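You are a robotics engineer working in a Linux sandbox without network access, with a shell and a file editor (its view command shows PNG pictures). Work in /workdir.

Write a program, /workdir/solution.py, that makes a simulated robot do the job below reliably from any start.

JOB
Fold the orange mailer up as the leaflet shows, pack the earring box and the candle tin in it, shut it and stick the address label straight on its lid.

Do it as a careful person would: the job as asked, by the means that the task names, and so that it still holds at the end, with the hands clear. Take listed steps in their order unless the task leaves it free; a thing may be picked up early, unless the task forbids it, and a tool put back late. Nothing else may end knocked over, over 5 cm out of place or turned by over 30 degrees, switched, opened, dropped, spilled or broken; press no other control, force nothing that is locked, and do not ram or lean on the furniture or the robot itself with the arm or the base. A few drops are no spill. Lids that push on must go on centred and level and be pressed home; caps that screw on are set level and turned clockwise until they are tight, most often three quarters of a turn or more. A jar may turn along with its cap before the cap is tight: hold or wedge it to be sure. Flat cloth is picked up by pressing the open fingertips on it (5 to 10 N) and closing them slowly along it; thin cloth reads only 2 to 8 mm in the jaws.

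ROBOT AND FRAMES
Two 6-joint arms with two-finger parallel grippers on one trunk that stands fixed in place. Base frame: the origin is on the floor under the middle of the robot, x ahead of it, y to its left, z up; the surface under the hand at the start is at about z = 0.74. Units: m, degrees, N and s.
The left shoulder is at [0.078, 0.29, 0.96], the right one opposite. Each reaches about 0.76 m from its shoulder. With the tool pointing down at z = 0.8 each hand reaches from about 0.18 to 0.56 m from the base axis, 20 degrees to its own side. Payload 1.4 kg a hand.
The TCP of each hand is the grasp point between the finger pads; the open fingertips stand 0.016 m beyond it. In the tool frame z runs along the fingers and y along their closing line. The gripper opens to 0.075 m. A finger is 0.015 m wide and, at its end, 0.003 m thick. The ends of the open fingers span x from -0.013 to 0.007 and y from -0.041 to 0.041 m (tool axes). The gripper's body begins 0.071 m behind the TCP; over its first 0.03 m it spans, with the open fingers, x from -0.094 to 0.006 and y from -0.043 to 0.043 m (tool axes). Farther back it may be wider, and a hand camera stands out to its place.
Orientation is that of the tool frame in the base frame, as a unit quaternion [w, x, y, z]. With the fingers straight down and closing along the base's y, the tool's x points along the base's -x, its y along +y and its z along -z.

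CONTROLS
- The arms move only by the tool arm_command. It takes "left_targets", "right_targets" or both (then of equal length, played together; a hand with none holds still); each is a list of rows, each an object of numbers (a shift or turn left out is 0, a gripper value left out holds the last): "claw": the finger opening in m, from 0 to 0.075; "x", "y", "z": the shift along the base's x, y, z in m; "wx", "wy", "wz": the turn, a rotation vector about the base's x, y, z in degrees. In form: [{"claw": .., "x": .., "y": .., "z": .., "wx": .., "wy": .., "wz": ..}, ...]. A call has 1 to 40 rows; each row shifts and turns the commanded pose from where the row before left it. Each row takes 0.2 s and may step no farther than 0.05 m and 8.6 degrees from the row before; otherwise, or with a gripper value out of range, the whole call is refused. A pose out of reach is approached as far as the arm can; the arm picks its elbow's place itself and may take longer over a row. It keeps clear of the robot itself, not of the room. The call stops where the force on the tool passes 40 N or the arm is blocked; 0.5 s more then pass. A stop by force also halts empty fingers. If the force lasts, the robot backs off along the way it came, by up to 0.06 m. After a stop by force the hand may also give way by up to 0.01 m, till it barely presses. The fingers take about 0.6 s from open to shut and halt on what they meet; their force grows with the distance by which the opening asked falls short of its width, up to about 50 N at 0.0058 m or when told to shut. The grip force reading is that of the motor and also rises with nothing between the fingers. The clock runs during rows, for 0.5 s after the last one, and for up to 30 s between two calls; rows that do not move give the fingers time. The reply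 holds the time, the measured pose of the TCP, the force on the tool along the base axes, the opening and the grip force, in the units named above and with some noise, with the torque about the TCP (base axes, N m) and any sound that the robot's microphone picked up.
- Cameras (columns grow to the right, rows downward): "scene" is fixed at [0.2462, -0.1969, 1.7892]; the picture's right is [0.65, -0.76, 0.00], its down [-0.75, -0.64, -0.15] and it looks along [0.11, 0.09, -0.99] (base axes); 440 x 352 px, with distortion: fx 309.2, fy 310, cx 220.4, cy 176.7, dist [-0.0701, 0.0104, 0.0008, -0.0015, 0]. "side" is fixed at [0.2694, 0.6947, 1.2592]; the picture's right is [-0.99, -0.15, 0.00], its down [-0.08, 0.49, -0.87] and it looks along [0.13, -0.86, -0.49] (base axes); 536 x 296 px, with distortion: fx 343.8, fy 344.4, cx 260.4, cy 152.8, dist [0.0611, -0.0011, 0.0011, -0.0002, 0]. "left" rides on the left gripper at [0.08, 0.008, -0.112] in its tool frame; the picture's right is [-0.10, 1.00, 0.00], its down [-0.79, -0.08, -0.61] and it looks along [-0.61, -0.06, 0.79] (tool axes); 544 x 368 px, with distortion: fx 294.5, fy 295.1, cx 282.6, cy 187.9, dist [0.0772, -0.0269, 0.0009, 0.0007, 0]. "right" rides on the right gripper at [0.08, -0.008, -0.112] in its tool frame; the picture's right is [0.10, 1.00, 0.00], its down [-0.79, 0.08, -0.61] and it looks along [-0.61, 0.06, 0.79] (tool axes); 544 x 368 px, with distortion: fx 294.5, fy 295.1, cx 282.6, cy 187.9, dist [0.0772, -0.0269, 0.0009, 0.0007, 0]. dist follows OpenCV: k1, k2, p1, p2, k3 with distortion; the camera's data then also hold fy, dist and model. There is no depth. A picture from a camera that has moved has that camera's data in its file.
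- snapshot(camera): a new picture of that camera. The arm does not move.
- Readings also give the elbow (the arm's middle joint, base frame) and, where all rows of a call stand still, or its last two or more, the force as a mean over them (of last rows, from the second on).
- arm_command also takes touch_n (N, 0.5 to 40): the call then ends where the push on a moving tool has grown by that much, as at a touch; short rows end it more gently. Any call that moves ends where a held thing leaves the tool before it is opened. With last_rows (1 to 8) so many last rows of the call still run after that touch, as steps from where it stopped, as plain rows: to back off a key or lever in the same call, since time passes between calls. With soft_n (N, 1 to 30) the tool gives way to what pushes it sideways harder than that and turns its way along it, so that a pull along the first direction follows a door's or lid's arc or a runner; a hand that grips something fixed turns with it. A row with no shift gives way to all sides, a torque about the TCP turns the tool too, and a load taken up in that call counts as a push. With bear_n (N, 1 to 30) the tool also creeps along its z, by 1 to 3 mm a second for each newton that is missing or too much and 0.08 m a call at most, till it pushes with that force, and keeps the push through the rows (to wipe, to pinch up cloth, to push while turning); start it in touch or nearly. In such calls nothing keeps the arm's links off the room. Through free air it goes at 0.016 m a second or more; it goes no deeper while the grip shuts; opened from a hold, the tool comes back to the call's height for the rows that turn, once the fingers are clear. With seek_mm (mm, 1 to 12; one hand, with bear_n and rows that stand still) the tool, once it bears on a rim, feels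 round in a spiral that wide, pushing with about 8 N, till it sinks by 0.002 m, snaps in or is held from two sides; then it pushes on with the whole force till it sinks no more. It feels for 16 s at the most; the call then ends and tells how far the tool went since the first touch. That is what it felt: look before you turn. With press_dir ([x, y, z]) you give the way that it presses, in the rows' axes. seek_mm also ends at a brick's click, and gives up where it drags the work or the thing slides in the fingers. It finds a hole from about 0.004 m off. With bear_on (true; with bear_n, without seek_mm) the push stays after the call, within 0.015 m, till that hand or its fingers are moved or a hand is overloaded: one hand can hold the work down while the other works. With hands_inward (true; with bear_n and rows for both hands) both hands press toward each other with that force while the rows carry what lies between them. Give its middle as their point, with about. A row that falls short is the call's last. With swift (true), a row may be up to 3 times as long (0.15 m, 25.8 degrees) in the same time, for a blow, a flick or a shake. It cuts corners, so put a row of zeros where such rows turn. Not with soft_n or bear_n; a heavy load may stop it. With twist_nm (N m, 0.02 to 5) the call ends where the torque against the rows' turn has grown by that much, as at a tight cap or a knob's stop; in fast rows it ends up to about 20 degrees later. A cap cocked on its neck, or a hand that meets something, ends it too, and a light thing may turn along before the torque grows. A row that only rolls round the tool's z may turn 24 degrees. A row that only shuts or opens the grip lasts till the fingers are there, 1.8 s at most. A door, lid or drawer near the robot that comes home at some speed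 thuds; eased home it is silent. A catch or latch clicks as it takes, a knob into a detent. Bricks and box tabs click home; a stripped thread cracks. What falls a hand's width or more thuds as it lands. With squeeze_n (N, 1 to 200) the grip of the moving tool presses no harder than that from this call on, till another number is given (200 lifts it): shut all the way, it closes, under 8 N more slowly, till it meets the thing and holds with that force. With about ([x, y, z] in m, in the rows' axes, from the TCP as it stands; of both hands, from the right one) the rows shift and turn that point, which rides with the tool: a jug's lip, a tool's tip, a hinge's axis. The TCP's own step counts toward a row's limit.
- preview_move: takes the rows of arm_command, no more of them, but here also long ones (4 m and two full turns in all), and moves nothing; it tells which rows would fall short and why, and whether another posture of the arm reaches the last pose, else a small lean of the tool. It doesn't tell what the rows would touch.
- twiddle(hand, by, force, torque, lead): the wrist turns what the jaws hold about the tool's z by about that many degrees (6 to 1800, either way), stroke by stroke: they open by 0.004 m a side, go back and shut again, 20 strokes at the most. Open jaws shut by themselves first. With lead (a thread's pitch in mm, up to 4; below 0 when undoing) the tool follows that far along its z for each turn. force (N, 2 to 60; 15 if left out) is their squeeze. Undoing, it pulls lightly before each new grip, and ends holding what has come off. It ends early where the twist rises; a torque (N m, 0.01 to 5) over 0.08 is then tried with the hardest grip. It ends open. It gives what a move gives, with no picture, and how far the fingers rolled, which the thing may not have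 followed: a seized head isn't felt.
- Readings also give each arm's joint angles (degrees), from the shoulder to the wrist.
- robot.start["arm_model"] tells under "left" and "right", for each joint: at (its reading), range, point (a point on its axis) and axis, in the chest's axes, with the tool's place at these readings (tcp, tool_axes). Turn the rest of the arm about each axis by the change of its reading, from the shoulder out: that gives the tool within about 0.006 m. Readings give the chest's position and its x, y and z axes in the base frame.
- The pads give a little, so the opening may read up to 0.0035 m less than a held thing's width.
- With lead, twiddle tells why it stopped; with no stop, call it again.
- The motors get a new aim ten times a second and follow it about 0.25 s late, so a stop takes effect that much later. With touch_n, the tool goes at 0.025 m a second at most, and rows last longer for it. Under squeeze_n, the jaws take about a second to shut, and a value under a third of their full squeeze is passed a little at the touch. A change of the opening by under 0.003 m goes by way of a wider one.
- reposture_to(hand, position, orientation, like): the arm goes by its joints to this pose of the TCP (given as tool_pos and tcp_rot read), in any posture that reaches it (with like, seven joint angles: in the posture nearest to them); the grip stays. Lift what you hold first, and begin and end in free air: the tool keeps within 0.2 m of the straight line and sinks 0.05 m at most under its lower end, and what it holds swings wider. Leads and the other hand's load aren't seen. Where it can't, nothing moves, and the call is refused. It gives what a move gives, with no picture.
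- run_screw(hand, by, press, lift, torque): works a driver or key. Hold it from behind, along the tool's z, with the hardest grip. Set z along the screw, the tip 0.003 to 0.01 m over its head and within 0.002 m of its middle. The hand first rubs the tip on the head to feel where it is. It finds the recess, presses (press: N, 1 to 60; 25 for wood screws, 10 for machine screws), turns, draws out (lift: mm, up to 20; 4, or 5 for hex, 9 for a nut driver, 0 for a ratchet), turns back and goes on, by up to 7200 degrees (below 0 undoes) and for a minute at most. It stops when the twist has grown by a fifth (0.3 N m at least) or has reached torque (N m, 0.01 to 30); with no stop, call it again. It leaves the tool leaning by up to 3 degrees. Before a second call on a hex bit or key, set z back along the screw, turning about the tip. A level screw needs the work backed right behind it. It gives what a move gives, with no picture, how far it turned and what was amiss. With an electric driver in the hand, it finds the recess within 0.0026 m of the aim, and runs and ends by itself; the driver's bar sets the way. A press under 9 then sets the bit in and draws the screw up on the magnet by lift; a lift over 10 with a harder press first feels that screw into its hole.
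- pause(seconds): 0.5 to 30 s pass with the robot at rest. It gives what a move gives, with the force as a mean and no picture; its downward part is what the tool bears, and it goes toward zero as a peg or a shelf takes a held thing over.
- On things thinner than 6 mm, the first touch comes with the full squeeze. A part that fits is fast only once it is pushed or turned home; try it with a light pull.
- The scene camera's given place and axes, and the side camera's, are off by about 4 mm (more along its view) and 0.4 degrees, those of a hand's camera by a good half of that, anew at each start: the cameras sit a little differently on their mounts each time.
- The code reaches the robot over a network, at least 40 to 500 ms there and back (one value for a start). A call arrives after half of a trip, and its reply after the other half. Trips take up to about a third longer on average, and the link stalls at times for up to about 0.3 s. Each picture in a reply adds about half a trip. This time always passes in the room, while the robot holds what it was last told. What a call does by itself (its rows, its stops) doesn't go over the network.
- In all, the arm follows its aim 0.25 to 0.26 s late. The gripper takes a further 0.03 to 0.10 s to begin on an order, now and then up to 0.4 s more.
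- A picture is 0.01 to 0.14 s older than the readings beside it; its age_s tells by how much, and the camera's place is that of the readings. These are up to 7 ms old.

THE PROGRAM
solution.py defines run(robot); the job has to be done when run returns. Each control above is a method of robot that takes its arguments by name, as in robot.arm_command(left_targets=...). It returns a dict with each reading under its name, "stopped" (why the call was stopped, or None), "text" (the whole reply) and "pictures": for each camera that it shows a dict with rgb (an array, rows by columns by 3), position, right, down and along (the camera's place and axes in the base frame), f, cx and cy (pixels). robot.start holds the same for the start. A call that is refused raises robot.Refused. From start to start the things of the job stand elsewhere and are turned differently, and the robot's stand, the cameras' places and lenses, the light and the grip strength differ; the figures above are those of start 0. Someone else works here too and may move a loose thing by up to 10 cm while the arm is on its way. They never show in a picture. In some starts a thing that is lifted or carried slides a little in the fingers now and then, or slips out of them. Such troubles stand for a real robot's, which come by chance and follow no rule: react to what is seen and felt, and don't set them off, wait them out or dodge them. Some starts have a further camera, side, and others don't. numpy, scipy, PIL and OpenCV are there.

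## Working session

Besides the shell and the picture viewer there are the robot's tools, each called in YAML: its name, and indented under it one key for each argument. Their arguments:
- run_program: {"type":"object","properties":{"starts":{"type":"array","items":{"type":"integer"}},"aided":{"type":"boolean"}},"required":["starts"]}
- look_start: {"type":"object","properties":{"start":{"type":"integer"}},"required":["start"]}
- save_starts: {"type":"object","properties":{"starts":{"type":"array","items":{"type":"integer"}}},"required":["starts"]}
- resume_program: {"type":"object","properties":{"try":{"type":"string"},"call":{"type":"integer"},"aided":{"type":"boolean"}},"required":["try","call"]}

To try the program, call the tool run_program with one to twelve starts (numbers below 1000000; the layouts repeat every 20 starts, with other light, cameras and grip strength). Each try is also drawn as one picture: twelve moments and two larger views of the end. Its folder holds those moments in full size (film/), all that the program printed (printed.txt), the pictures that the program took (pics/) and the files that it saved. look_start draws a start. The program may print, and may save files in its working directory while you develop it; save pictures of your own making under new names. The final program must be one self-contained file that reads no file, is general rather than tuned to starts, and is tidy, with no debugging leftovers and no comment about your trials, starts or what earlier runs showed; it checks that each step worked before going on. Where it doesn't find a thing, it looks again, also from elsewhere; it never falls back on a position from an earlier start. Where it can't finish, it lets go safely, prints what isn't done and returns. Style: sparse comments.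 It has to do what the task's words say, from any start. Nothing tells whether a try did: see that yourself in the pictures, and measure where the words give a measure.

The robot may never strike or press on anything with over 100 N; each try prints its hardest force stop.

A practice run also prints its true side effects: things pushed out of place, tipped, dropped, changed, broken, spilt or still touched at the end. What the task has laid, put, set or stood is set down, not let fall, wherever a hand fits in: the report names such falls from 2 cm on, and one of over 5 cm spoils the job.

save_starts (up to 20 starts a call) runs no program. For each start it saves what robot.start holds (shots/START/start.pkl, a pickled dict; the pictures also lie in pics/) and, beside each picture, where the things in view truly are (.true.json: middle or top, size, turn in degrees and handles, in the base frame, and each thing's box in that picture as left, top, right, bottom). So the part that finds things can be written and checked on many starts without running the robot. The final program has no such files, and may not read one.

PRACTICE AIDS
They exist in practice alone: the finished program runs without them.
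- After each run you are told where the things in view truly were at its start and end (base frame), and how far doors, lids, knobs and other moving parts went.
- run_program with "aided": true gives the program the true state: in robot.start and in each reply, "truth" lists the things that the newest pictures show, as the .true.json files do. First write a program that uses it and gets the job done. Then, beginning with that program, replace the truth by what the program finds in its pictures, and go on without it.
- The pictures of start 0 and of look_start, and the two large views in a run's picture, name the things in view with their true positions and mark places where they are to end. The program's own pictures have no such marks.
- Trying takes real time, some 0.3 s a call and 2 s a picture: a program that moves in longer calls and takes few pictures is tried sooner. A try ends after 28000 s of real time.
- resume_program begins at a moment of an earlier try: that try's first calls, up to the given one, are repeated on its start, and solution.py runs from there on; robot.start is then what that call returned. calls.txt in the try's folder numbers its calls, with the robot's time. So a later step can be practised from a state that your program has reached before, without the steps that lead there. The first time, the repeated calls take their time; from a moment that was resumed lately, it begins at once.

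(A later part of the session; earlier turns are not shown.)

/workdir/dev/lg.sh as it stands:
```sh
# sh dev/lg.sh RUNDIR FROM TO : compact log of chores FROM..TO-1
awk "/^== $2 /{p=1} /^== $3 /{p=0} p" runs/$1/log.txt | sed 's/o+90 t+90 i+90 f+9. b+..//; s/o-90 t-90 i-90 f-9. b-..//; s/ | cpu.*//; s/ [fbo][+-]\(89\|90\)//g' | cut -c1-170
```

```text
truly, parts that move: orange mailer right inner wall turns from 90 (shut) to 0 (open) degrees: -0 at the start, -0 to 112.2 on the way, 86.5 at the end; orange mailer tuck flap turns from 90 (shut) to 0 (open) degrees: -0 at the start, -0.2 to 115.8 on the way, 88.2 at the end; orange mailer right wall top turns from 90 (shut) to 0 (open) degrees: -0 at the start, -0 to 94.3 on the way, 92.7 at the end; orange mailer lid turns from 90 (shut) to 0 (open) degrees: -0 at the start, -8.3 to 95.9 on the way, 91.3 at the end; orange mailer right outer wall turns from 90 (shut) to 0 (open) degrees: -0 at the start, -0.2 to 90.4 on the way, 89.5 at the end; orange mailer right back ear turns from 90 (shut) to 0 (open) degrees: 0 at the start, -1 to 154.3 on the way, 89.5 at the end; orange mailer right lid wing turns from 90 (shut) to 0 (open) degrees: 0 at the start, 0 to 172 on the way, 103.1 at the end; orange mailer right front ear turns from 90 (shut) to 0 (open) degrees: -0 at the start, -0 to 163.7 on the way, 89.4 at the end
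reached the end

start 84: the program ran to its end; ended at 1379 s after 691 calls; force stops 0; side effects: none; picture: runs/083_start84/film.png
truly, at the start (base frame, m): orange mailer middle [0.487, -0.067, 0.741], turned -65.0 degrees; earring box middle [0.509, 0.159, 0.748], turned -143.0 degrees; orange mailer inside top [0.491, -0.065, 0.743], turned -65.0 degrees; candle tin middle [0.5, 0.27, 0.748], turned -48.0 degrees; address label middle [0.563, -0.369, 0.815], turned -68.0 degrees; chimney middle [0.459, 0.455, 0.76], turned -90.0 degrees; chimney middle [0.459, 0.505, 0.76], turned -90.0 degrees; gravestone middle [0.459, 0.57, 0.766], turned -90.0 degrees; roof bat middle [0.517, 0.475, 0.775], turned -90.0 degrees; dead tree middle [0.517, 0.561, 0.778], turned -90.0 degrees; orange mailer left front ear middle [0.372, -0.008, 0.741], turned to -0.0 degrees (shut 90.0, open 0.0); post holder middle [0.517, 0.515, 0.747], turned -90.0 degrees; orange mailer front wall middle [0.415, -0.101, 0.741], turned to 0.0 degrees (shut 90.0, open 0.0); grooved corner post middle [0.575, 0.449, 0.782], turned -90.0 degrees; grooved corner post middle [0.575, 0.493, 0.782], turned -90.0 degrees; grooved corner post middle [0.575, 0.537, 0.782], turned -90.0 degrees
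truly, at the end (base frame, m): orange mailer middle [0.406, 0.023, 0.741], turned -61.0 degrees; earring box middle [0.415, -0.003, 0.751], turned -151.0 degrees; orange mailer inside top [0.409, 0.025, 0.743], turned -61.0 degrees; candle tin middle [0.385, 0.048, 0.751], turned -102.0 degrees; address label middle [0.419, 0.014, 0.799], turned -61.0 degrees; orange mailer left wall top middle [0.367, 0.094, 0.799], turned to 92.5 degrees (shut 90.0, open 0.0); orange mailer left front ear middle [0.341, 0.079, 0.77], turned to 89.4 degrees (shut 90.0, open 0.0); orange mailer left outer wall middle [0.366, 0.097, 0.771], turned to 89.5 degrees (shut 90.0, open 0.0); orange mailer left inner wall middle [0.369, 0.09, 0.771], turned to 86.7 degrees (shut 90.0, open 0.0); orange mailer left lid wing middle [0.373, 0.086, 0.776], turned to 93.8 degrees (shut 90.0, open 0.0); orange mailer left back ear middle [0.392, 0.107, 0.769], turned to 89.5 degrees (shut 90.0, open 0.0); orange mailer front wall middle [0.36, -0.002, 0.77], turned to 88.8 degrees (shut 90.0, open 0.0); orange mailer tuck flap middle [0.363, 0.0, 0.769], turned to 88.0 degrees (shut 90.0, open 0.0); orange mailer right front ear middle [0.418, -0.061, 0.77], turned to 89.4 degrees (shut 90.0, open 0.0); orange mailer lid middle [0.406, 0.023, 0.797], turned to 91.5 degrees (shut 90.0, open 0.0); orange mailer right wall top middle [0.444, -0.047, 0.799], turned to 93.7 degrees (shut 90.0, open 0.0)
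truly, parts that move: orange mailer left front ear turns from 90 (shut) to 0 (open) degrees: -0 at the start, -0 to 163.6 on the way, 89.4 at the end; orange mailer front wall turns from 90 (shut) to 0 (open) degrees: 0 at the start, 0 to 107 on the way, 88.8 at the end; orange mailer right front ear turns from 90 (shut) to 0 (open) degrees: -0 at the start, -0 to 160.7 on the way, 89.4 at the end; orange mailer left outer wall turns from 90 (shut) to 0 (open) degrees: -0 at the start, -0.2 to 90.4 on the way, 89.5 at the end; orange mailer left inner wall turns from 90 (shut) to 0 (open) degrees: -0 at the start, -0 to 102.6 on the way, 86.7 at the end; orange mailer left wall top turns from 90 (shut) to 0 (open) degrees: -0 at the start, -0 to 98.3 on the way, 92.5 at the end; orange mailer right outer wall turns from 90 (shut) to 0 (open) degrees: -0 at the start, -0.1 to 90.5 on the way, 89.5 at the end; orange mailer right wall top turns from 90 (shut) to 0 (open) degrees: -0 at the start, -0.1 to 94.3 on the way, 93.7 at the end
reached the end

start 85: the program ran to its end; ended at 1185 s after 642 calls; force stops 0; side effects: none; picture: runs/083_start85/film.png
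truly, at the start (base frame, m): orange mailer middle [0.326, -0.079, 0.741], turned -56.0 degrees; earring box middle [0.432, 0.186, 0.748], turned 62.0 degrees; orange mailer inside top [0.329, -0.076, 0.743], turned -56.0 degrees; candle tin middle [0.411, 0.35, 0.748], turned 77.0 degrees; address label middle [0.332, -0.368, 0.815], turned -114.0 degrees; orange mailer front wall middle [0.26, -0.124, 0.741], turned to 0.0 degrees (shut 90.0, open 0.0); orange mailer left inner wall middle [0.227, 0.067, 0.741], turned to -0.0 degrees (shut 90.0, open 0.0); orange mailer left wall top middle [0.244, 0.041, 0.741], turned to -0.0 degrees (shut 90.0, open 0.0); orange mailer left outer wall middle [0.263, 0.014, 0.741], turned to -0.0 degrees (shut 90.0, open 0.0); orange mailer left front ear middle [0.203, -0.038, 0.741], turned to -0.0 degrees (shut 90.0, open 0.0); orange mailer left back ear middle [0.334, 0.051, 0.741], turned to 0.0 degrees (shut 90.0, open 0.0); orange mailer right front ear middle [0.318, -0.208, 0.741], turned to -0.0 degrees (shut 90.0, open 0.0); orange mailer back wall middle [0.393, -0.033, 0.741], turned to -0.0 degrees (shut 90.0, open 0.0); orange mailer right outer wall middle [0.389, -0.172, 0.741], turned to -0.0 degrees (shut 90.0, open 0.0); orange mailer left lid wing middle [0.406, 0.088, 0.741], turned to 0.0 degrees (shut 90.0, open 0.0); orange mailer right wall top middle [0.407, -0.198, 0.741], turned to -0.0 degrees (shut 90.0, open 0.0)
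truly, at the end (base frame, m): orange mailer middle [0.424, 0.019, 0.741], turned -70.0 degrees; earring box middle [0.424, -0.011, 0.751], turned 20.0 degrees; orange mailer inside top [0.427, 0.02, 0.743], turned -70.0 degrees; candle tin middle [0.415, 0.046, 0.751], turned 44.0 degrees; address label middle [0.431, 0.008, 0.799], turned -68.0 degrees; orange mailer left wall top middle [0.396, 0.094, 0.799], turned to 93.0 degrees (shut 90.0, open 0.0); orange mailer left front ear middle [0.368, 0.084, 0.77], turned to 89.4 degrees (shut 90.0, open 0.0); label feeder middle [0.374, -0.386, 0.777], turned -114.0 degrees; orange mailer left outer wall middle [0.395, 0.097, 0.771], turned to 89.5 degrees (shut 90.0, open 0.0); orange mailer left inner wall middle [0.397, 0.09, 0.771], turned to 86.3 degrees (shut 90.0, open 0.0); orange mailer left lid wing middle [0.401, 0.083, 0.777], turned to 101.4 degrees (shut 90.0, open 0.0); orange mailer left back ear middle [0.423, 0.104, 0.769], turned to 89.5 degrees (shut 90.0, open 0.0); chimney middle [0.359, 0.455, 0.76], turned -90.0 degrees; orange mailer right front ear middle [0.424, -0.067, 0.77], turned to 89.4 degrees (shut 90.0, open 0.0); orange mailer front wall middle [0.375, 0.001, 0.77], turned to 88.8 degrees (shut 90.0, open 0.0); orange mailer tuck flap middle [0.378, 0.002, 0.769], turned to 88.2 degrees (shut 90.0, open 0.0)
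truly, parts that move: orange mailer front wall turns from 90 (shut) to 0 (open) degrees: 0 at the start, 0 to 105.5 on the way, 88.8 at the end; orange mailer left inner wall turns from 90 (shut) to 0 (open) degrees: -0 at the start, -0 to 107.8 on the way, 86.3 at the end; orange mailer left wall top turns from 90 (shut) to 0 (open) degrees: -0 at the start, -0 to 98.1 on the way, 93 at the end; orange mailer left outer wall turns from 90 (shut) to 0 (open) degrees: -0 at the start, -0.3 to 90.4 on the way, 89.5 at the end; orange mailer left front ear turns from 90 (shut) to 0 (open) degrees: -0 at the start, -0 to 160.5 on the way, 89.4 at the end; orange mailer left back ear turns from 90 (shut) to 0 (open) degrees: 0 at the start, -0.5 to 149.5 on the way, 89.5 at the end; orange mailer right front ear turns from 90 (shut) to 0 (open) degrees: -0 at the start, -0 to 162 on the way, 89.4 at the end; orange mailer back wall turns from 90 (shut) to 0 (open) degrees: -0 at the start, -0 to 138.1 on the way, 91.3 at the end
reached the end

start 94: the program ran to its end; ended at 1076 s after 620 calls; force stops 0; side effects: none; picture: runs/083_start94/film.png
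truly, at the start (base frame, m): orange mailer middle [0.407, 0.051, 0.741], turned -81.0 degrees; earring box middle [0.326, 0.33, 0.748], turned -99.0 degrees; orange mailer inside top [0.411, 0.051, 0.743], turned -81.0 degrees; candle tin middle [0.434, 0.349, 0.748], turned 16.0 degrees; address label middle [0.583, -0.211, 0.815], turned -74.0 degrees; orange mailer right front ear middle [0.346, -0.063, 0.741], turned to -0.0 degrees (shut 90.0, open 0.0); orange mailer right outer wall middle [0.426, -0.06, 0.741], turned to -0.0 degrees (shut 90.0, open 0.0); orange mailer right wall top middle [0.431, -0.092, 0.741], turned to -0.0 degrees (shut 90.0, open 0.0); orange mailer front wall middle [0.328, 0.038, 0.741], turned to 0.0 degrees (shut 90.0, open 0.0); orange mailer right inner wall middle [0.436, -0.123, 0.741], turned to -0.0 degrees (shut 90.0, open 0.0); orange mailer left inner wall middle [0.379, 0.225, 0.741], turned to -0.0 degrees (shut 90.0, open 0.0); orange mailer left wall top middle [0.384, 0.194, 0.741], turned to -0.0 degrees (shut 90.0, open 0.0); orange mailer left outer wall middle [0.389, 0.162, 0.741], turned to -0.0 degrees (shut 90.0, open 0.0); orange mailer left front ear middle [0.313, 0.139, 0.741], turned to -0.0 degrees (shut 90.0, open 0.0); orange mailer right back ear middle [0.502, -0.037, 0.741], turned to 0.0 degrees (shut 90.0, open 0.0); orange mailer left back ear middle [0.469, 0.165, 0.741], turned to 0.0 degrees (shut 90.0, open 0.0)
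truly, at the end (base frame, m): orange mailer middle [0.406, 0.018, 0.741], turned -73.0 degrees; earring box middle [0.41, -0.011, 0.751], turned -163.0 degrees; orange mailer inside top [0.41, 0.02, 0.743], turned -73.0 degrees; candle tin middle [0.395, 0.046, 0.751], turned 41.0 degrees; address label middle [0.412, 0.006, 0.799], turned -72.0 degrees; orange mailer left wall top middle [0.382, 0.095, 0.799], turned to 91.7 degrees (shut 90.0, open 0.0); orange mailer left front ear middle [0.354, 0.086, 0.769], turned to 89.4 degrees (shut 90.0, open 0.0); orange mailer left outer wall middle [0.381, 0.098, 0.771], turned to 89.5 degrees (shut 90.0, open 0.0); orange mailer left inner wall middle [0.383, 0.091, 0.771], turned to 87.6 degrees (shut 90.0, open 0.0); orange mailer left lid wing middle [0.387, 0.085, 0.776], turned to 98.4 degrees (shut 90.0, open 0.0); orange mailer left back ear middle [0.409, 0.104, 0.769], turned to 89.4 degrees (shut 90.0, open 0.0); orange mailer right front ear middle [0.402, -0.067, 0.769], turned to 89.4 degrees (shut 90.0, open 0.0); orange mailer front wall middle [0.357, 0.003, 0.77], turned to 89.8 degrees (shut 90.0, open 0.0); orange mailer tuck flap middle [0.36, 0.004, 0.769], turned to 87.2 degrees (shut 90.0, open 0.0); orange mailer right wall top middle [0.43, -0.058, 0.799], turned to 93.8 degrees (shut 90.0, open 0.0); orange mailer lid middle [0.407, 0.019, 0.797], turned to 92.2 degrees (shut 90.0, open 0.0)
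truly, parts that move: orange mailer right front ear turns from 90 (shut) to 0 (open) degrees: -0 at the start, -0 to 160.7 on the way, 89.4 at the end; orange mailer right outer wall turns from 90 (shut) to 0 (open) degrees: -0 at the start, -0.2 to 90.5 on the way, 89.5 at the end; orange mailer right wall top turns from 90 (shut) to 0 (open) degrees: -0 at the start, -0 to 95 on the way, 93.8 at the end; orange mailer front wall turns from 90 (shut) to 0 (open) degrees: 0 at the start, 0 to 105.8 on the way, 89.8 at the end; orange mailer right inner wall turns from 90 (shut) to 0 (open) degrees: -0 at the start, -0 to 109.2 on the way, 85.5 at the end; orange mailer left inner wall turns from 90 (shut) to 0 (open) degrees: -0 at the start, -0 to 108.8 on the way, 87.6 at the end; orange mailer left wall top turns from 90 (shut) to 0 (open) degrees: -0 at the start, -0 to 98.3 on the way, 91.7 at the end; orange mailer left outer wall turns from 90 (shut) to 0 (open) degrees: -0 at the start, -0.2 to 90.5 on the way, 89.5 at the end
the candle tin is not between the fingers
reached the end

start 96: the program ran to its end; ended at 1489 s after 785 calls; force stops 0; side effects: none; picture: runs/083_start96/film.png
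truly, at the start (base frame, m): orange mailer middle [0.362, 0.062, 0.741], turned 117.0 degrees; earring box middle [0.428, 0.333, 0.748], turned -140.0 degrees; orange mailer inside top [0.358, 0.06, 0.743], turned 117.0 degrees; candle tin middle [0.497, 0.241, 0.748], turned -52.0 degrees; address label middle [0.298, -0.234, 0.815], turned -129.0 degrees; orange mailer lid middle [0.219, -0.01, 0.741], turned to -0.0 degrees (shut 90.0, open 0.0); orange mailer back wall middle [0.29, 0.026, 0.741], turned to -0.0 degrees (shut 90.0, open 0.0); orange mailer left lid wing middle [0.261, -0.093, 0.741], turned to 0.0 degrees (shut 90.0, open 0.0); orange mailer left back ear middle [0.337, -0.065, 0.741], turned to 0.0 degrees (shut 90.0, open 0.0); orange mailer tuck flap middle [0.152, -0.044, 0.741], turned to -0.0 degrees (shut 90.0, open 0.0); orange mailer right lid wing middle [0.177, 0.073, 0.741], turned to 0.0 degrees (shut 90.0, open 0.0); orange mailer right wall top middle [0.297, 0.191, 0.741], turned to -0.0 degrees (shut 90.0, open 0.0); orange mailer left outer wall middle [0.413, -0.039, 0.741], turned to -0.0 degrees (shut 90.0, open 0.0); orange mailer right inner wall middle [0.282, 0.219, 0.741], turned to -0.0 degrees (shut 90.0, open 0.0); orange mailer right outer wall middle [0.311, 0.162, 0.741], turned to -0.0 degrees (shut 90.0, open 0.0); orange mailer right back ear middle [0.245, 0.118, 0.741], turned to 0.0 degrees (shut 90.0, open 0.0)
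truly, at the end (base frame, m): orange mailer middle [0.419, 0.045, 0.741], turned -80.0 degrees; earring box middle [0.418, 0.015, 0.751], turned -170.0 degrees; orange mailer inside top [0.423, 0.045, 0.743], turned -80.0 degrees; candle tin middle [0.405, 0.073, 0.751], turned 13.0 degrees; address label middle [0.425, 0.034, 0.799], turned -80.0 degrees; label feeder middle [0.333, -0.262, 0.777], turned -129.0 degrees; orange mailer left front ear middle [0.375, 0.118, 0.769], turned to 89.4 degrees (shut 90.0, open 0.0); orange mailer left wall top middle [0.404, 0.124, 0.799], turned to 93.1 degrees (shut 90.0, open 0.0); orange mailer left outer wall middle [0.404, 0.127, 0.771], turned to 89.5 degrees (shut 90.0, open 0.0); orange mailer left inner wall middle [0.405, 0.12, 0.771], turned to 86.1 degrees (shut 90.0, open 0.0); orange mailer left lid wing middle [0.407, 0.114, 0.776], turned to 94.6 degrees (shut 90.0, open 0.0); orange mailer front wall middle [0.368, 0.035, 0.77], turned to 89.6 degrees (shut 90.0, open 0.0); orange mailer tuck flap middle [0.371, 0.036, 0.769], turned to 87.7 degrees (shut 90.0, open 0.0); orange mailer left back ear middle [0.432, 0.129, 0.769], turned to 89.4 degrees (shut 90.0, open 0.0); orange mailer lid middle [0.419, 0.045, 0.797], turned to 91.9 degrees (shut 90.0, open 0.0); orange mailer right front ear middle [0.404, -0.039, 0.769], turned to 89.4 degrees (shut 90.0, open 0.0)
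truly, parts that move: orange mailer lid turns from 90 (shut) to 0 (open) degrees: -0 at the start, -8.5 to 94.5 on the way, 91.9 at the end; orange mailer back wall turns from 90 (shut) to 0 (open) degrees: -0 at the start, -0 to 137.8 on the way, 90.8 at the end; orange mailer left lid wing turns from 90 (shut) to 0 (open) degrees: 0 at the start, -1.4 to 158.7 on the way, 94.6 at the end; orange mailer left back ear turns from 90 (shut) to 0 (open) degrees: 0 at the start, -4.6 to 153.8 on the way, 89.4 at the end; orange mailer tuck flap turns from 90 (shut) to 0 (open) degrees: -0 at the start, -0.2 to 122.4 on the way, 87.7 at the end; orange mailer right lid wing turns from 90 (shut) to 0 (open) degrees: 0 at the start, 0 to 172 on the way, 103.1 at the end; orange mailer right wall top turns from 90 (shut) to 0 (open) degrees: -0 at the start, -0 to 94.5 on the way, 92.7 at the end; orange mailer left outer wall turns from 90 (shut) to 0 (open) degrees: -0 at the start, -4.5 to 90.5 on the way, 89.5 at the end
a hand has met something on its way
a move through free air was stopped: stopped in row 5 (left hand): the arm was blocked; the commanded pose is now the measured one
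a move through free air was stopped: stopped in row 9 (left hand): the arm was blocked; the commanded pose is now the measured one
a move through free air was stopped: stopped in row 8 (left hand): the arm was blocked; the commanded pose is now the measured one
reached the end

start 109: the program ran to its end; ended at 1282 s after 697 calls; force stops 0; side effects: none; picture: runs/083_start109/film.png
truly, at the start (base frame, m): orange mailer middle [0.498, -0.19, 0.741], turned 43.0 degrees; earring box middle [0.601, 0.15, 0.748], turned -114.0 degrees; orange mailer inside top [0.496, -0.187, 0.743], turned 43.0 degrees; candle tin middle [0.68, 0.036, 0.748], turned 120.0 degrees; address label middle [0.633, -0.391, 0.815], turned -123.0 degrees; orange mailer left back ear middle [0.37, -0.203, 0.741], turned to 0.0 degrees (shut 90.0, open 0.0); orange mailer left lid wing middle [0.321, -0.138, 0.741], turned to 0.0 degrees (shut 90.0, open 0.0); orange mailer left wall top middle [0.393, -0.29, 0.741], turned to -0.0 degrees (shut 90.0, open 0.0); orange mailer left outer wall middle [0.416, -0.268, 0.741], turned to -0.0 degrees (shut 90.0, open 0.0); orange mailer left inner wall middle [0.37, -0.311, 0.741], turned to -0.0 degrees (shut 90.0, open 0.0); orange mailer back wall middle [0.443, -0.132, 0.741], turned to -0.0 degrees (shut 90.0, open 0.0); orange mailer lid middle [0.389, -0.074, 0.741], turned to -0.0 degrees (shut 90.0, open 0.0); orange mailer left front ear middle [0.478, -0.318, 0.741], turned to -0.0 degrees (shut 90.0, open 0.0); orange mailer tuck flap middle [0.337, -0.02, 0.741], turned to -0.0 degrees (shut 90.0, open 0.0); orange mailer front wall middle [0.553, -0.249, 0.741], turned to 0.0 degrees (shut 90.0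, open 0.0); orange mailer right lid wing middle [0.456, -0.01, 0.741], turned to 0.0 degrees (shut 90.0, open 0.0)
truly, at the end (base frame, m): orange mailer middle [0.447, 0.071, 0.741], turned -83.0 degrees; earring box middle [0.448, 0.04, 0.751], turned 6.0 degrees; orange mailer inside top [0.451, 0.071, 0.743], turned -83.0 degrees; candle tin middle [0.437, 0.099, 0.751], turned 159.0 degrees; address label middle [0.452, 0.058, 0.8], turned -83.0 degrees; orange mailer left front ear middle [0.408, 0.146, 0.77], turned to 89.4 degrees (shut 90.0, open 0.0); orange mailer left wall top middle [0.437, 0.15, 0.799], turned to 92.5 degrees (shut 90.0, open 0.0); orange mailer left outer wall middle [0.437, 0.154, 0.771], turned to 89.5 degrees (shut 90.0, open 0.0); orange mailer front wall middle [0.396, 0.064, 0.77], turned to 88.8 degrees (shut 90.0, open 0.0); orange mailer left inner wall middle [0.437, 0.147, 0.771], turned to 86.8 degrees (shut 90.0, open 0.0); orange mailer left lid wing middle [0.44, 0.139, 0.776], turned to 99.9 degrees (shut 90.0, open 0.0); orange mailer tuck flap middle [0.399, 0.065, 0.769], turned to 88.2 degrees (shut 90.0, open 0.0); orange mailer lid middle [0.448, 0.071, 0.797], turned to 91.4 degrees (shut 90.0, open 0.0); orange mailer left back ear middle [0.465, 0.154, 0.769], turned to 89.5 degrees (shut 90.0, open 0.0); orange mailer right front ear middle [0.428, -0.012, 0.77], turned to 89.4 degrees (shut 90.0, open 0.0); orange mailer right wall top middle [0.458, -0.009, 0.799], turned to 92.0 degrees (shut 90.0, open 0.0)
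truly, parts that move: orange mailer left back ear turns from 90 (shut) to 0 (open) degrees: 0 at the start, -1.1 to 151.8 on the way, 89.5 at the end; orange mailer left lid wing turns from 90 (shut) to 0 (open) degrees: 0 at the start, -0.8 to 167.1 on the way, 99.9 at the end; orange mailer left wall top turns from 90 (shut) to 0 (open) degrees: -0 at the start, -0 to 98.3 on the way, 92.5 at the end; orange mailer left outer wall turns from 90 (shut) to 0 (open) degrees: -0 at the start, -0.5 to 90.4 on the way, 89.5 at the end; orange mailer left inner wall turns from 90 (shut) to 0 (open) degrees: -0 at the start, -0 to 102.2 on the way, 86.8 at the end; orange mailer back wall turns from 90 (shut) to 0 (open) degrees: -0 at the start, -0 to 138.4 on the way, 91.3 at the end; orange mailer lid turns from 90 (shut) to 0 (open) degrees: -0 at the start, -12.4 to 97.4 on the way, 91.4 at the end; orange mailer left front ear turns from 90 (shut) to 0 (open) degrees: -0 at the start, -0 to 161.5 on the way, 89.4 at the end
a move was stopped: stopped in row 2 (left hand): the held thing left the tool; the commanded pose is now the measured one
a move through free air was stopped: stopped in row 1 (left hand): the held thing left the tool; the commanded pose is now the measured one
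reached the end

start 121: the program ran to its end; ended at 1169 s after 681 calls; force stops 0; side effects: none; picture: runs/083_start121/film.png
truly, at the start (base frame, m): orange mailer middle [0.514, 0.015, 0.741], turned 38.0 degrees; earring box middle [0.492, 0.439, 0.748], turned -172.0 degrees; orange mailer inside top [0.512, 0.019, 0.743], turned 38.0 degrees; candle tin middle [0.51, 0.315, 0.748], turned 132.0 degrees; address label middle [0.574, -0.257, 0.815], turned -78.0 degrees; orange mailer tuck flap middle [0.371, 0.201, 0.741], turned to -0.0 degrees (shut 90.0, open 0.0); orange mailer lid middle [0.417, 0.142, 0.741], turned to -0.0 degrees (shut 90.0, open 0.0); orange mailer right lid wing middle [0.491, 0.199, 0.741], turned to 0.0 degrees (shut 90.0, open 0.0); orange mailer left lid wing middle [0.343, 0.085, 0.741], turned to 0.0 degrees (shut 90.0, open 0.0); orange mailer back wall middle [0.465, 0.079, 0.741], turned to -0.0 degrees (shut 90.0, open 0.0); orange mailer left inner wall middle [0.375, -0.092, 0.741], turned to -0.0 degrees (shut 90.0, open 0.0); orange mailer right back ear middle [0.547, 0.14, 0.741], turned to 0.0 degrees (shut 90.0, open 0.0); orange mailer left wall top middle [0.4, -0.073, 0.741], turned to -0.0 degrees (shut 90.0, open 0.0); orange mailer left back ear middle [0.385, 0.016, 0.741], turned to 0.0 degrees (shut 90.0, open 0.0); orange mailer left outer wall middle [0.425, -0.053, 0.741], turned to -0.0 degrees (shut 90.0, open 0.0); orange mailer left front ear middle [0.482, -0.11, 0.741], turned to -0.0 degrees (shut 90.0, open 0.0)
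truly, at the end (base frame, m): orange mailer middle [0.445, 0.042, 0.741], turned -81.0 degrees; earring box middle [0.447, 0.01, 0.751], turned -172.0 degrees; orange mailer inside top [0.449, 0.042, 0.743], turned -81.0 degrees; candle tin middle [0.44, 0.067, 0.751], turned 127.0 degrees; address label middle [0.452, 0.031, 0.799], turned -81.0 degrees; orange mailer left front ear middle [0.403, 0.116, 0.77], turned to 89.4 degrees (shut 90.0, open 0.0); orange mailer left wall top middle [0.432, 0.121, 0.799], turned to 92.6 degrees (shut 90.0, open 0.0); orange mailer left outer wall middle [0.432, 0.124, 0.771], turned to 89.5 degrees (shut 90.0, open 0.0); orange mailer left inner wall middle [0.433, 0.117, 0.771], turned to 86.7 degrees (shut 90.0, open 0.0); orange mailer left lid wing middle [0.435, 0.11, 0.776], turned to 97.5 degrees (shut 90.0, open 0.0); orange mailer front wall middle [0.394, 0.033, 0.77], turned to 88.8 degrees (shut 90.0, open 0.0); orange mailer tuck flap middle [0.397, 0.034, 0.769], turned to 88.2 degrees (shut 90.0, open 0.0); orange mailer left back ear middle [0.46, 0.125, 0.769], turned to 89.5 degrees (shut 90.0, open 0.0); orange mailer right front ear middle [0.429, -0.042, 0.77], turned to 89.4 degrees (shut 90.0, open 0.0); orange mailer lid middle [0.446, 0.042, 0.797], turned to 91.4 degrees (shut 90.0, open 0.0); orange mailer right wall top middle [0.458, -0.038, 0.799], turned to 92.5 degrees (shut 90.0, open 0.0)
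truly, parts that move: orange mailer tuck flap turns from 90 (shut) to 0 (open) degrees: -0 at the start, -0.1 to 115.8 on the way, 88.2 at the end; orange mailer lid turns from 90 (shut) to 0 (open) degrees: -0 at the start, -11.3 to 96.5 on the way, 91.4 at the end; orange mailer right lid wing turns from 90 (shut) to 0 (open) degrees: 0 at the start, 0 to 172 on the way, 103.1 at the end; orange mailer left lid wing turns from 90 (shut) to 0 (open) degrees: 0 at the start, 0 to 163.3 on the way, 97.5 at the end; orange mailer back wall turns from 90 (shut) to 0 (open) degrees: -0 at the start, -0 to 137.9 on the way, 91.3 at the end; orange mailer left inner wall turns from 90 (shut) to 0 (open) degrees: -0 at the start, -0 to 109.7 on the way, 86.7 at the end; orange mailer right back ear turns from 90 (shut) to 0 (open) degrees: 0 at the start, -4.5 to 154.4 on the way, 89.5 at the end; orange mailer left wall top turns from 90 (shut) to 0 (open) degrees: -0 at the start, -0 to 98 on the way, 92.6 at the end
reached the end

start 139: the program ran to its end; ended at 1177 s after 647 calls; force stops 0; side effects: none; picture: runs/083_start139/film.png
truly, at the start (base frame, m): orange mailer middle [0.467, 0.064, 0.741], turned 93.0 degrees; earring box middle [0.345, 0.287, 0.748], turned -114.0 degrees; orange mailer inside top [0.463, 0.064, 0.743], turned 93.0 degrees; candle tin middle [0.44, 0.401, 0.748], turned -119.0 degrees; address label middle [0.467, -0.214, 0.815], turned -97.0 degrees; orange mailer left lid wing middle [0.312, -0.037, 0.741], turned to 0.0 degrees (shut 90.0, open 0.0); orange mailer left back ear middle [0.393, -0.042, 0.741], turned to 0.0 degrees (shut 90.0, open 0.0); orange mailer right lid wing middle [0.303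, 0.149, 0.741], turned to 0.0 degrees (shut 90.0, open 0.0); orange mailer right back ear middle [0.383, 0.163, 0.741], turned to 0.0 degrees (shut 90.0, open 0.0); orange mailer lid middle [0.308, 0.056, 0.741], turned to -0.0 degrees (shut 90.0, open 0.0); orange mailer right inner wall middle [0.459, 0.24, 0.741], turned to -0.0 degrees (shut 90.0, open 0.0); orange mailer left wall top middle [0.474, -0.081, 0.741], turned to -0.0 degrees (shut 90.0, open 0.0); orange mailer right wall top middle [0.46, 0.209, 0.741], turned to -0.0 degrees (shut 90.0, open 0.0); orange mailer left outer wall middle [0.473, -0.048, 0.741], turned to -0.0 degrees (shut 90.0, open 0.0); orange mailer left inner wall middle [0.476, -0.112, 0.741], turned to -0.0 degrees (shut 90.0, open 0.0); orange mailer back wall middle [0.387, 0.06, 0.741], turned to -0.0 degrees (shut 90.0, open 0.0)
truly, at the end (base frame, m): orange mailer middle [0.429, 0.019, 0.741], turned -90.0 degrees; earring box middle [0.426, -0.009, 0.751], turned -180.0 degrees; orange mailer inside top [0.433, 0.019, 0.743], turned -90.0 degrees; candle tin middle [0.426, 0.052, 0.751], turned -134.0 degrees; address label middle [0.435, 0.007, 0.799], turned -90.0 degrees; orange mailer left front ear middle [0.4, 0.099, 0.769], turned to 89.4 degrees (shut 90.0, open 0.0); orange mailer left wall top middle [0.429, 0.099, 0.799], turned to 92.4 degrees (shut 90.0, open 0.0); orange mailer left outer wall middle [0.429, 0.103, 0.771], turned to 89.5 degrees (shut 90.0, open 0.0); orange mailer right front ear middle [0.4, -0.061, 0.769], turned to 89.4 degrees (shut 90.0, open 0.0); orange mailer left inner wall middle [0.429, 0.096, 0.771], turned to 86.9 degrees (shut 90.0, open 0.0); orange mailer left lid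 wing middle [0.43, 0.087, 0.777], turned to 102.1 degrees (shut 90.0, open 0.0); orange mailer front wall middle [0.378, 0.019, 0.77], turned to 89.4 degrees (shut 90.0, open 0.0); orange mailer right wall top middle [0.43, -0.061, 0.799], turned to 92.0 degrees (shut 90.0, open 0.0); orange mailer tuck flap middle [0.381, 0.019, 0.769], turned to 87.9 degrees (shut 90.0, open 0.0); orange mailer right outer wall middle [0.43, -0.064, 0.771], turned to 89.5 degrees (shut 90.0, open 0.0); orange mailer right inner wall middle [0.43, -0.057, 0.771], turned to 87.2 degrees (shut 90.0, open 0.0)
truly, parts that move: orange mailer left lid wing turns from 90 (shut) to 0 (open) degrees: 0 at the start, 0 to 171.2 on the way, 102.1 at the end; orange mailer left back ear turns from 90 (shut) to 0 (open) degrees: 0 at the start, -5.9 to 149.8 on the way, 89.4 at the end; orange mailer right lid wing turns from 90 (shut) to 0 (open) degrees: 0 at the start, 0 to 172 on the way, 103.1 at the end; orange mailer right back ear turns from 90 (shut) to 0 (open) degrees: 0 at the start, -0.6 to 151.7 on the way, 89.4 at the end; orange mailer lid turns from 90 (shut) to 0 (open) degrees: -0 at the start, -11.1 to 96.7 on the way, 91.7 at the end; orange mailer right inner wall turns from 90 (shut) to 0 (open) degrees: -0 at the start, -0 to 110.8 on the way, 87.2 at the end; orange mailer left wall top turns from 90 (shut) to 0 (open) degrees: -0 at the start, -0.2 to 98.1 on the way, 92.4 at the end; orange mailer right wall top turns from 90 (shut) to 0 (open) degrees: -0 at the start, -0 to 94.3 on the way, 92 at the end
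reached the end
```

```bash
cd /workdir && wc -l src/*.py && sh dev/lg.sh 083_start69 11 12 | head -80
```

```text
    59 src/card.py
   499 src/core.py
   347 src/hands.py
   314 src/plan.py
   623 src/task.py
   469 src/vision.py
  2311 total
== 11 packing the candle tin call 356 t 685 cpu 32
  AT 356 (454 75 -81) s -1 leeway 20
  TROUBLE 356 the left hand cannot reach [654.  46.  78.]
  LOOK 361 l r (454 75 -81)  F87 B88 L3   | true (-6 -2 1) t+94 i+85 t-94
  SEEK 362 candle tin (683 29 -3) (680 36 8 120 0)
  AT 362 (454 75 -81) s -1 leeway 20
  TROUBLE 362 the left hand cannot reach [654.  46.  78.]
  LOOK 367 l r (454 75 -81)  F87 B88 L3   | true (-6 -2 1) t+94 i+85 t-94
  SEEK 368 candle tin (683 29 -5) (680 36 8 120 0)
  AT 368 (454 75 -81) s -1 leeway 20
  TROUBLE 368 the left hand cannot reach [654.  46.  78.]
  LOOK 373 l r (453 75 -81)  F87 B88 L3   | true (-6 -2 1) t+94 i+85 t-94
  SEEK 374 candle tin (683 29 -5) (680 36 8 120 0)
  AT 374 (453 75 -81) s -1 leeway 20
  TROUBLE 374 the left hand cannot reach [654.  46.  78.]
  LOOK 379 l r (453 75 -81)  F87 B88 L3   | true (-6 -1 1) t+94 i+85 t-94
  SEEK 380 candle tin (683 29 -5) (680 36 8 120 0)
  AT 380 (453 75 -81) s -1 leeway 20
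  TROUBLE 380 the left hand cannot reach [654.  46.  78.]
  LOOK 385 l r (453 75 -81)  F87 B88 L3   | true (-6 -1 1) t+94 i+85 t-94
  SEEK 386 candle tin (683 29 -5) (680 36 8 120 0)
  TROUBLE 386 the candle tin could not be packed
GAVE UP packing the candle tin
```

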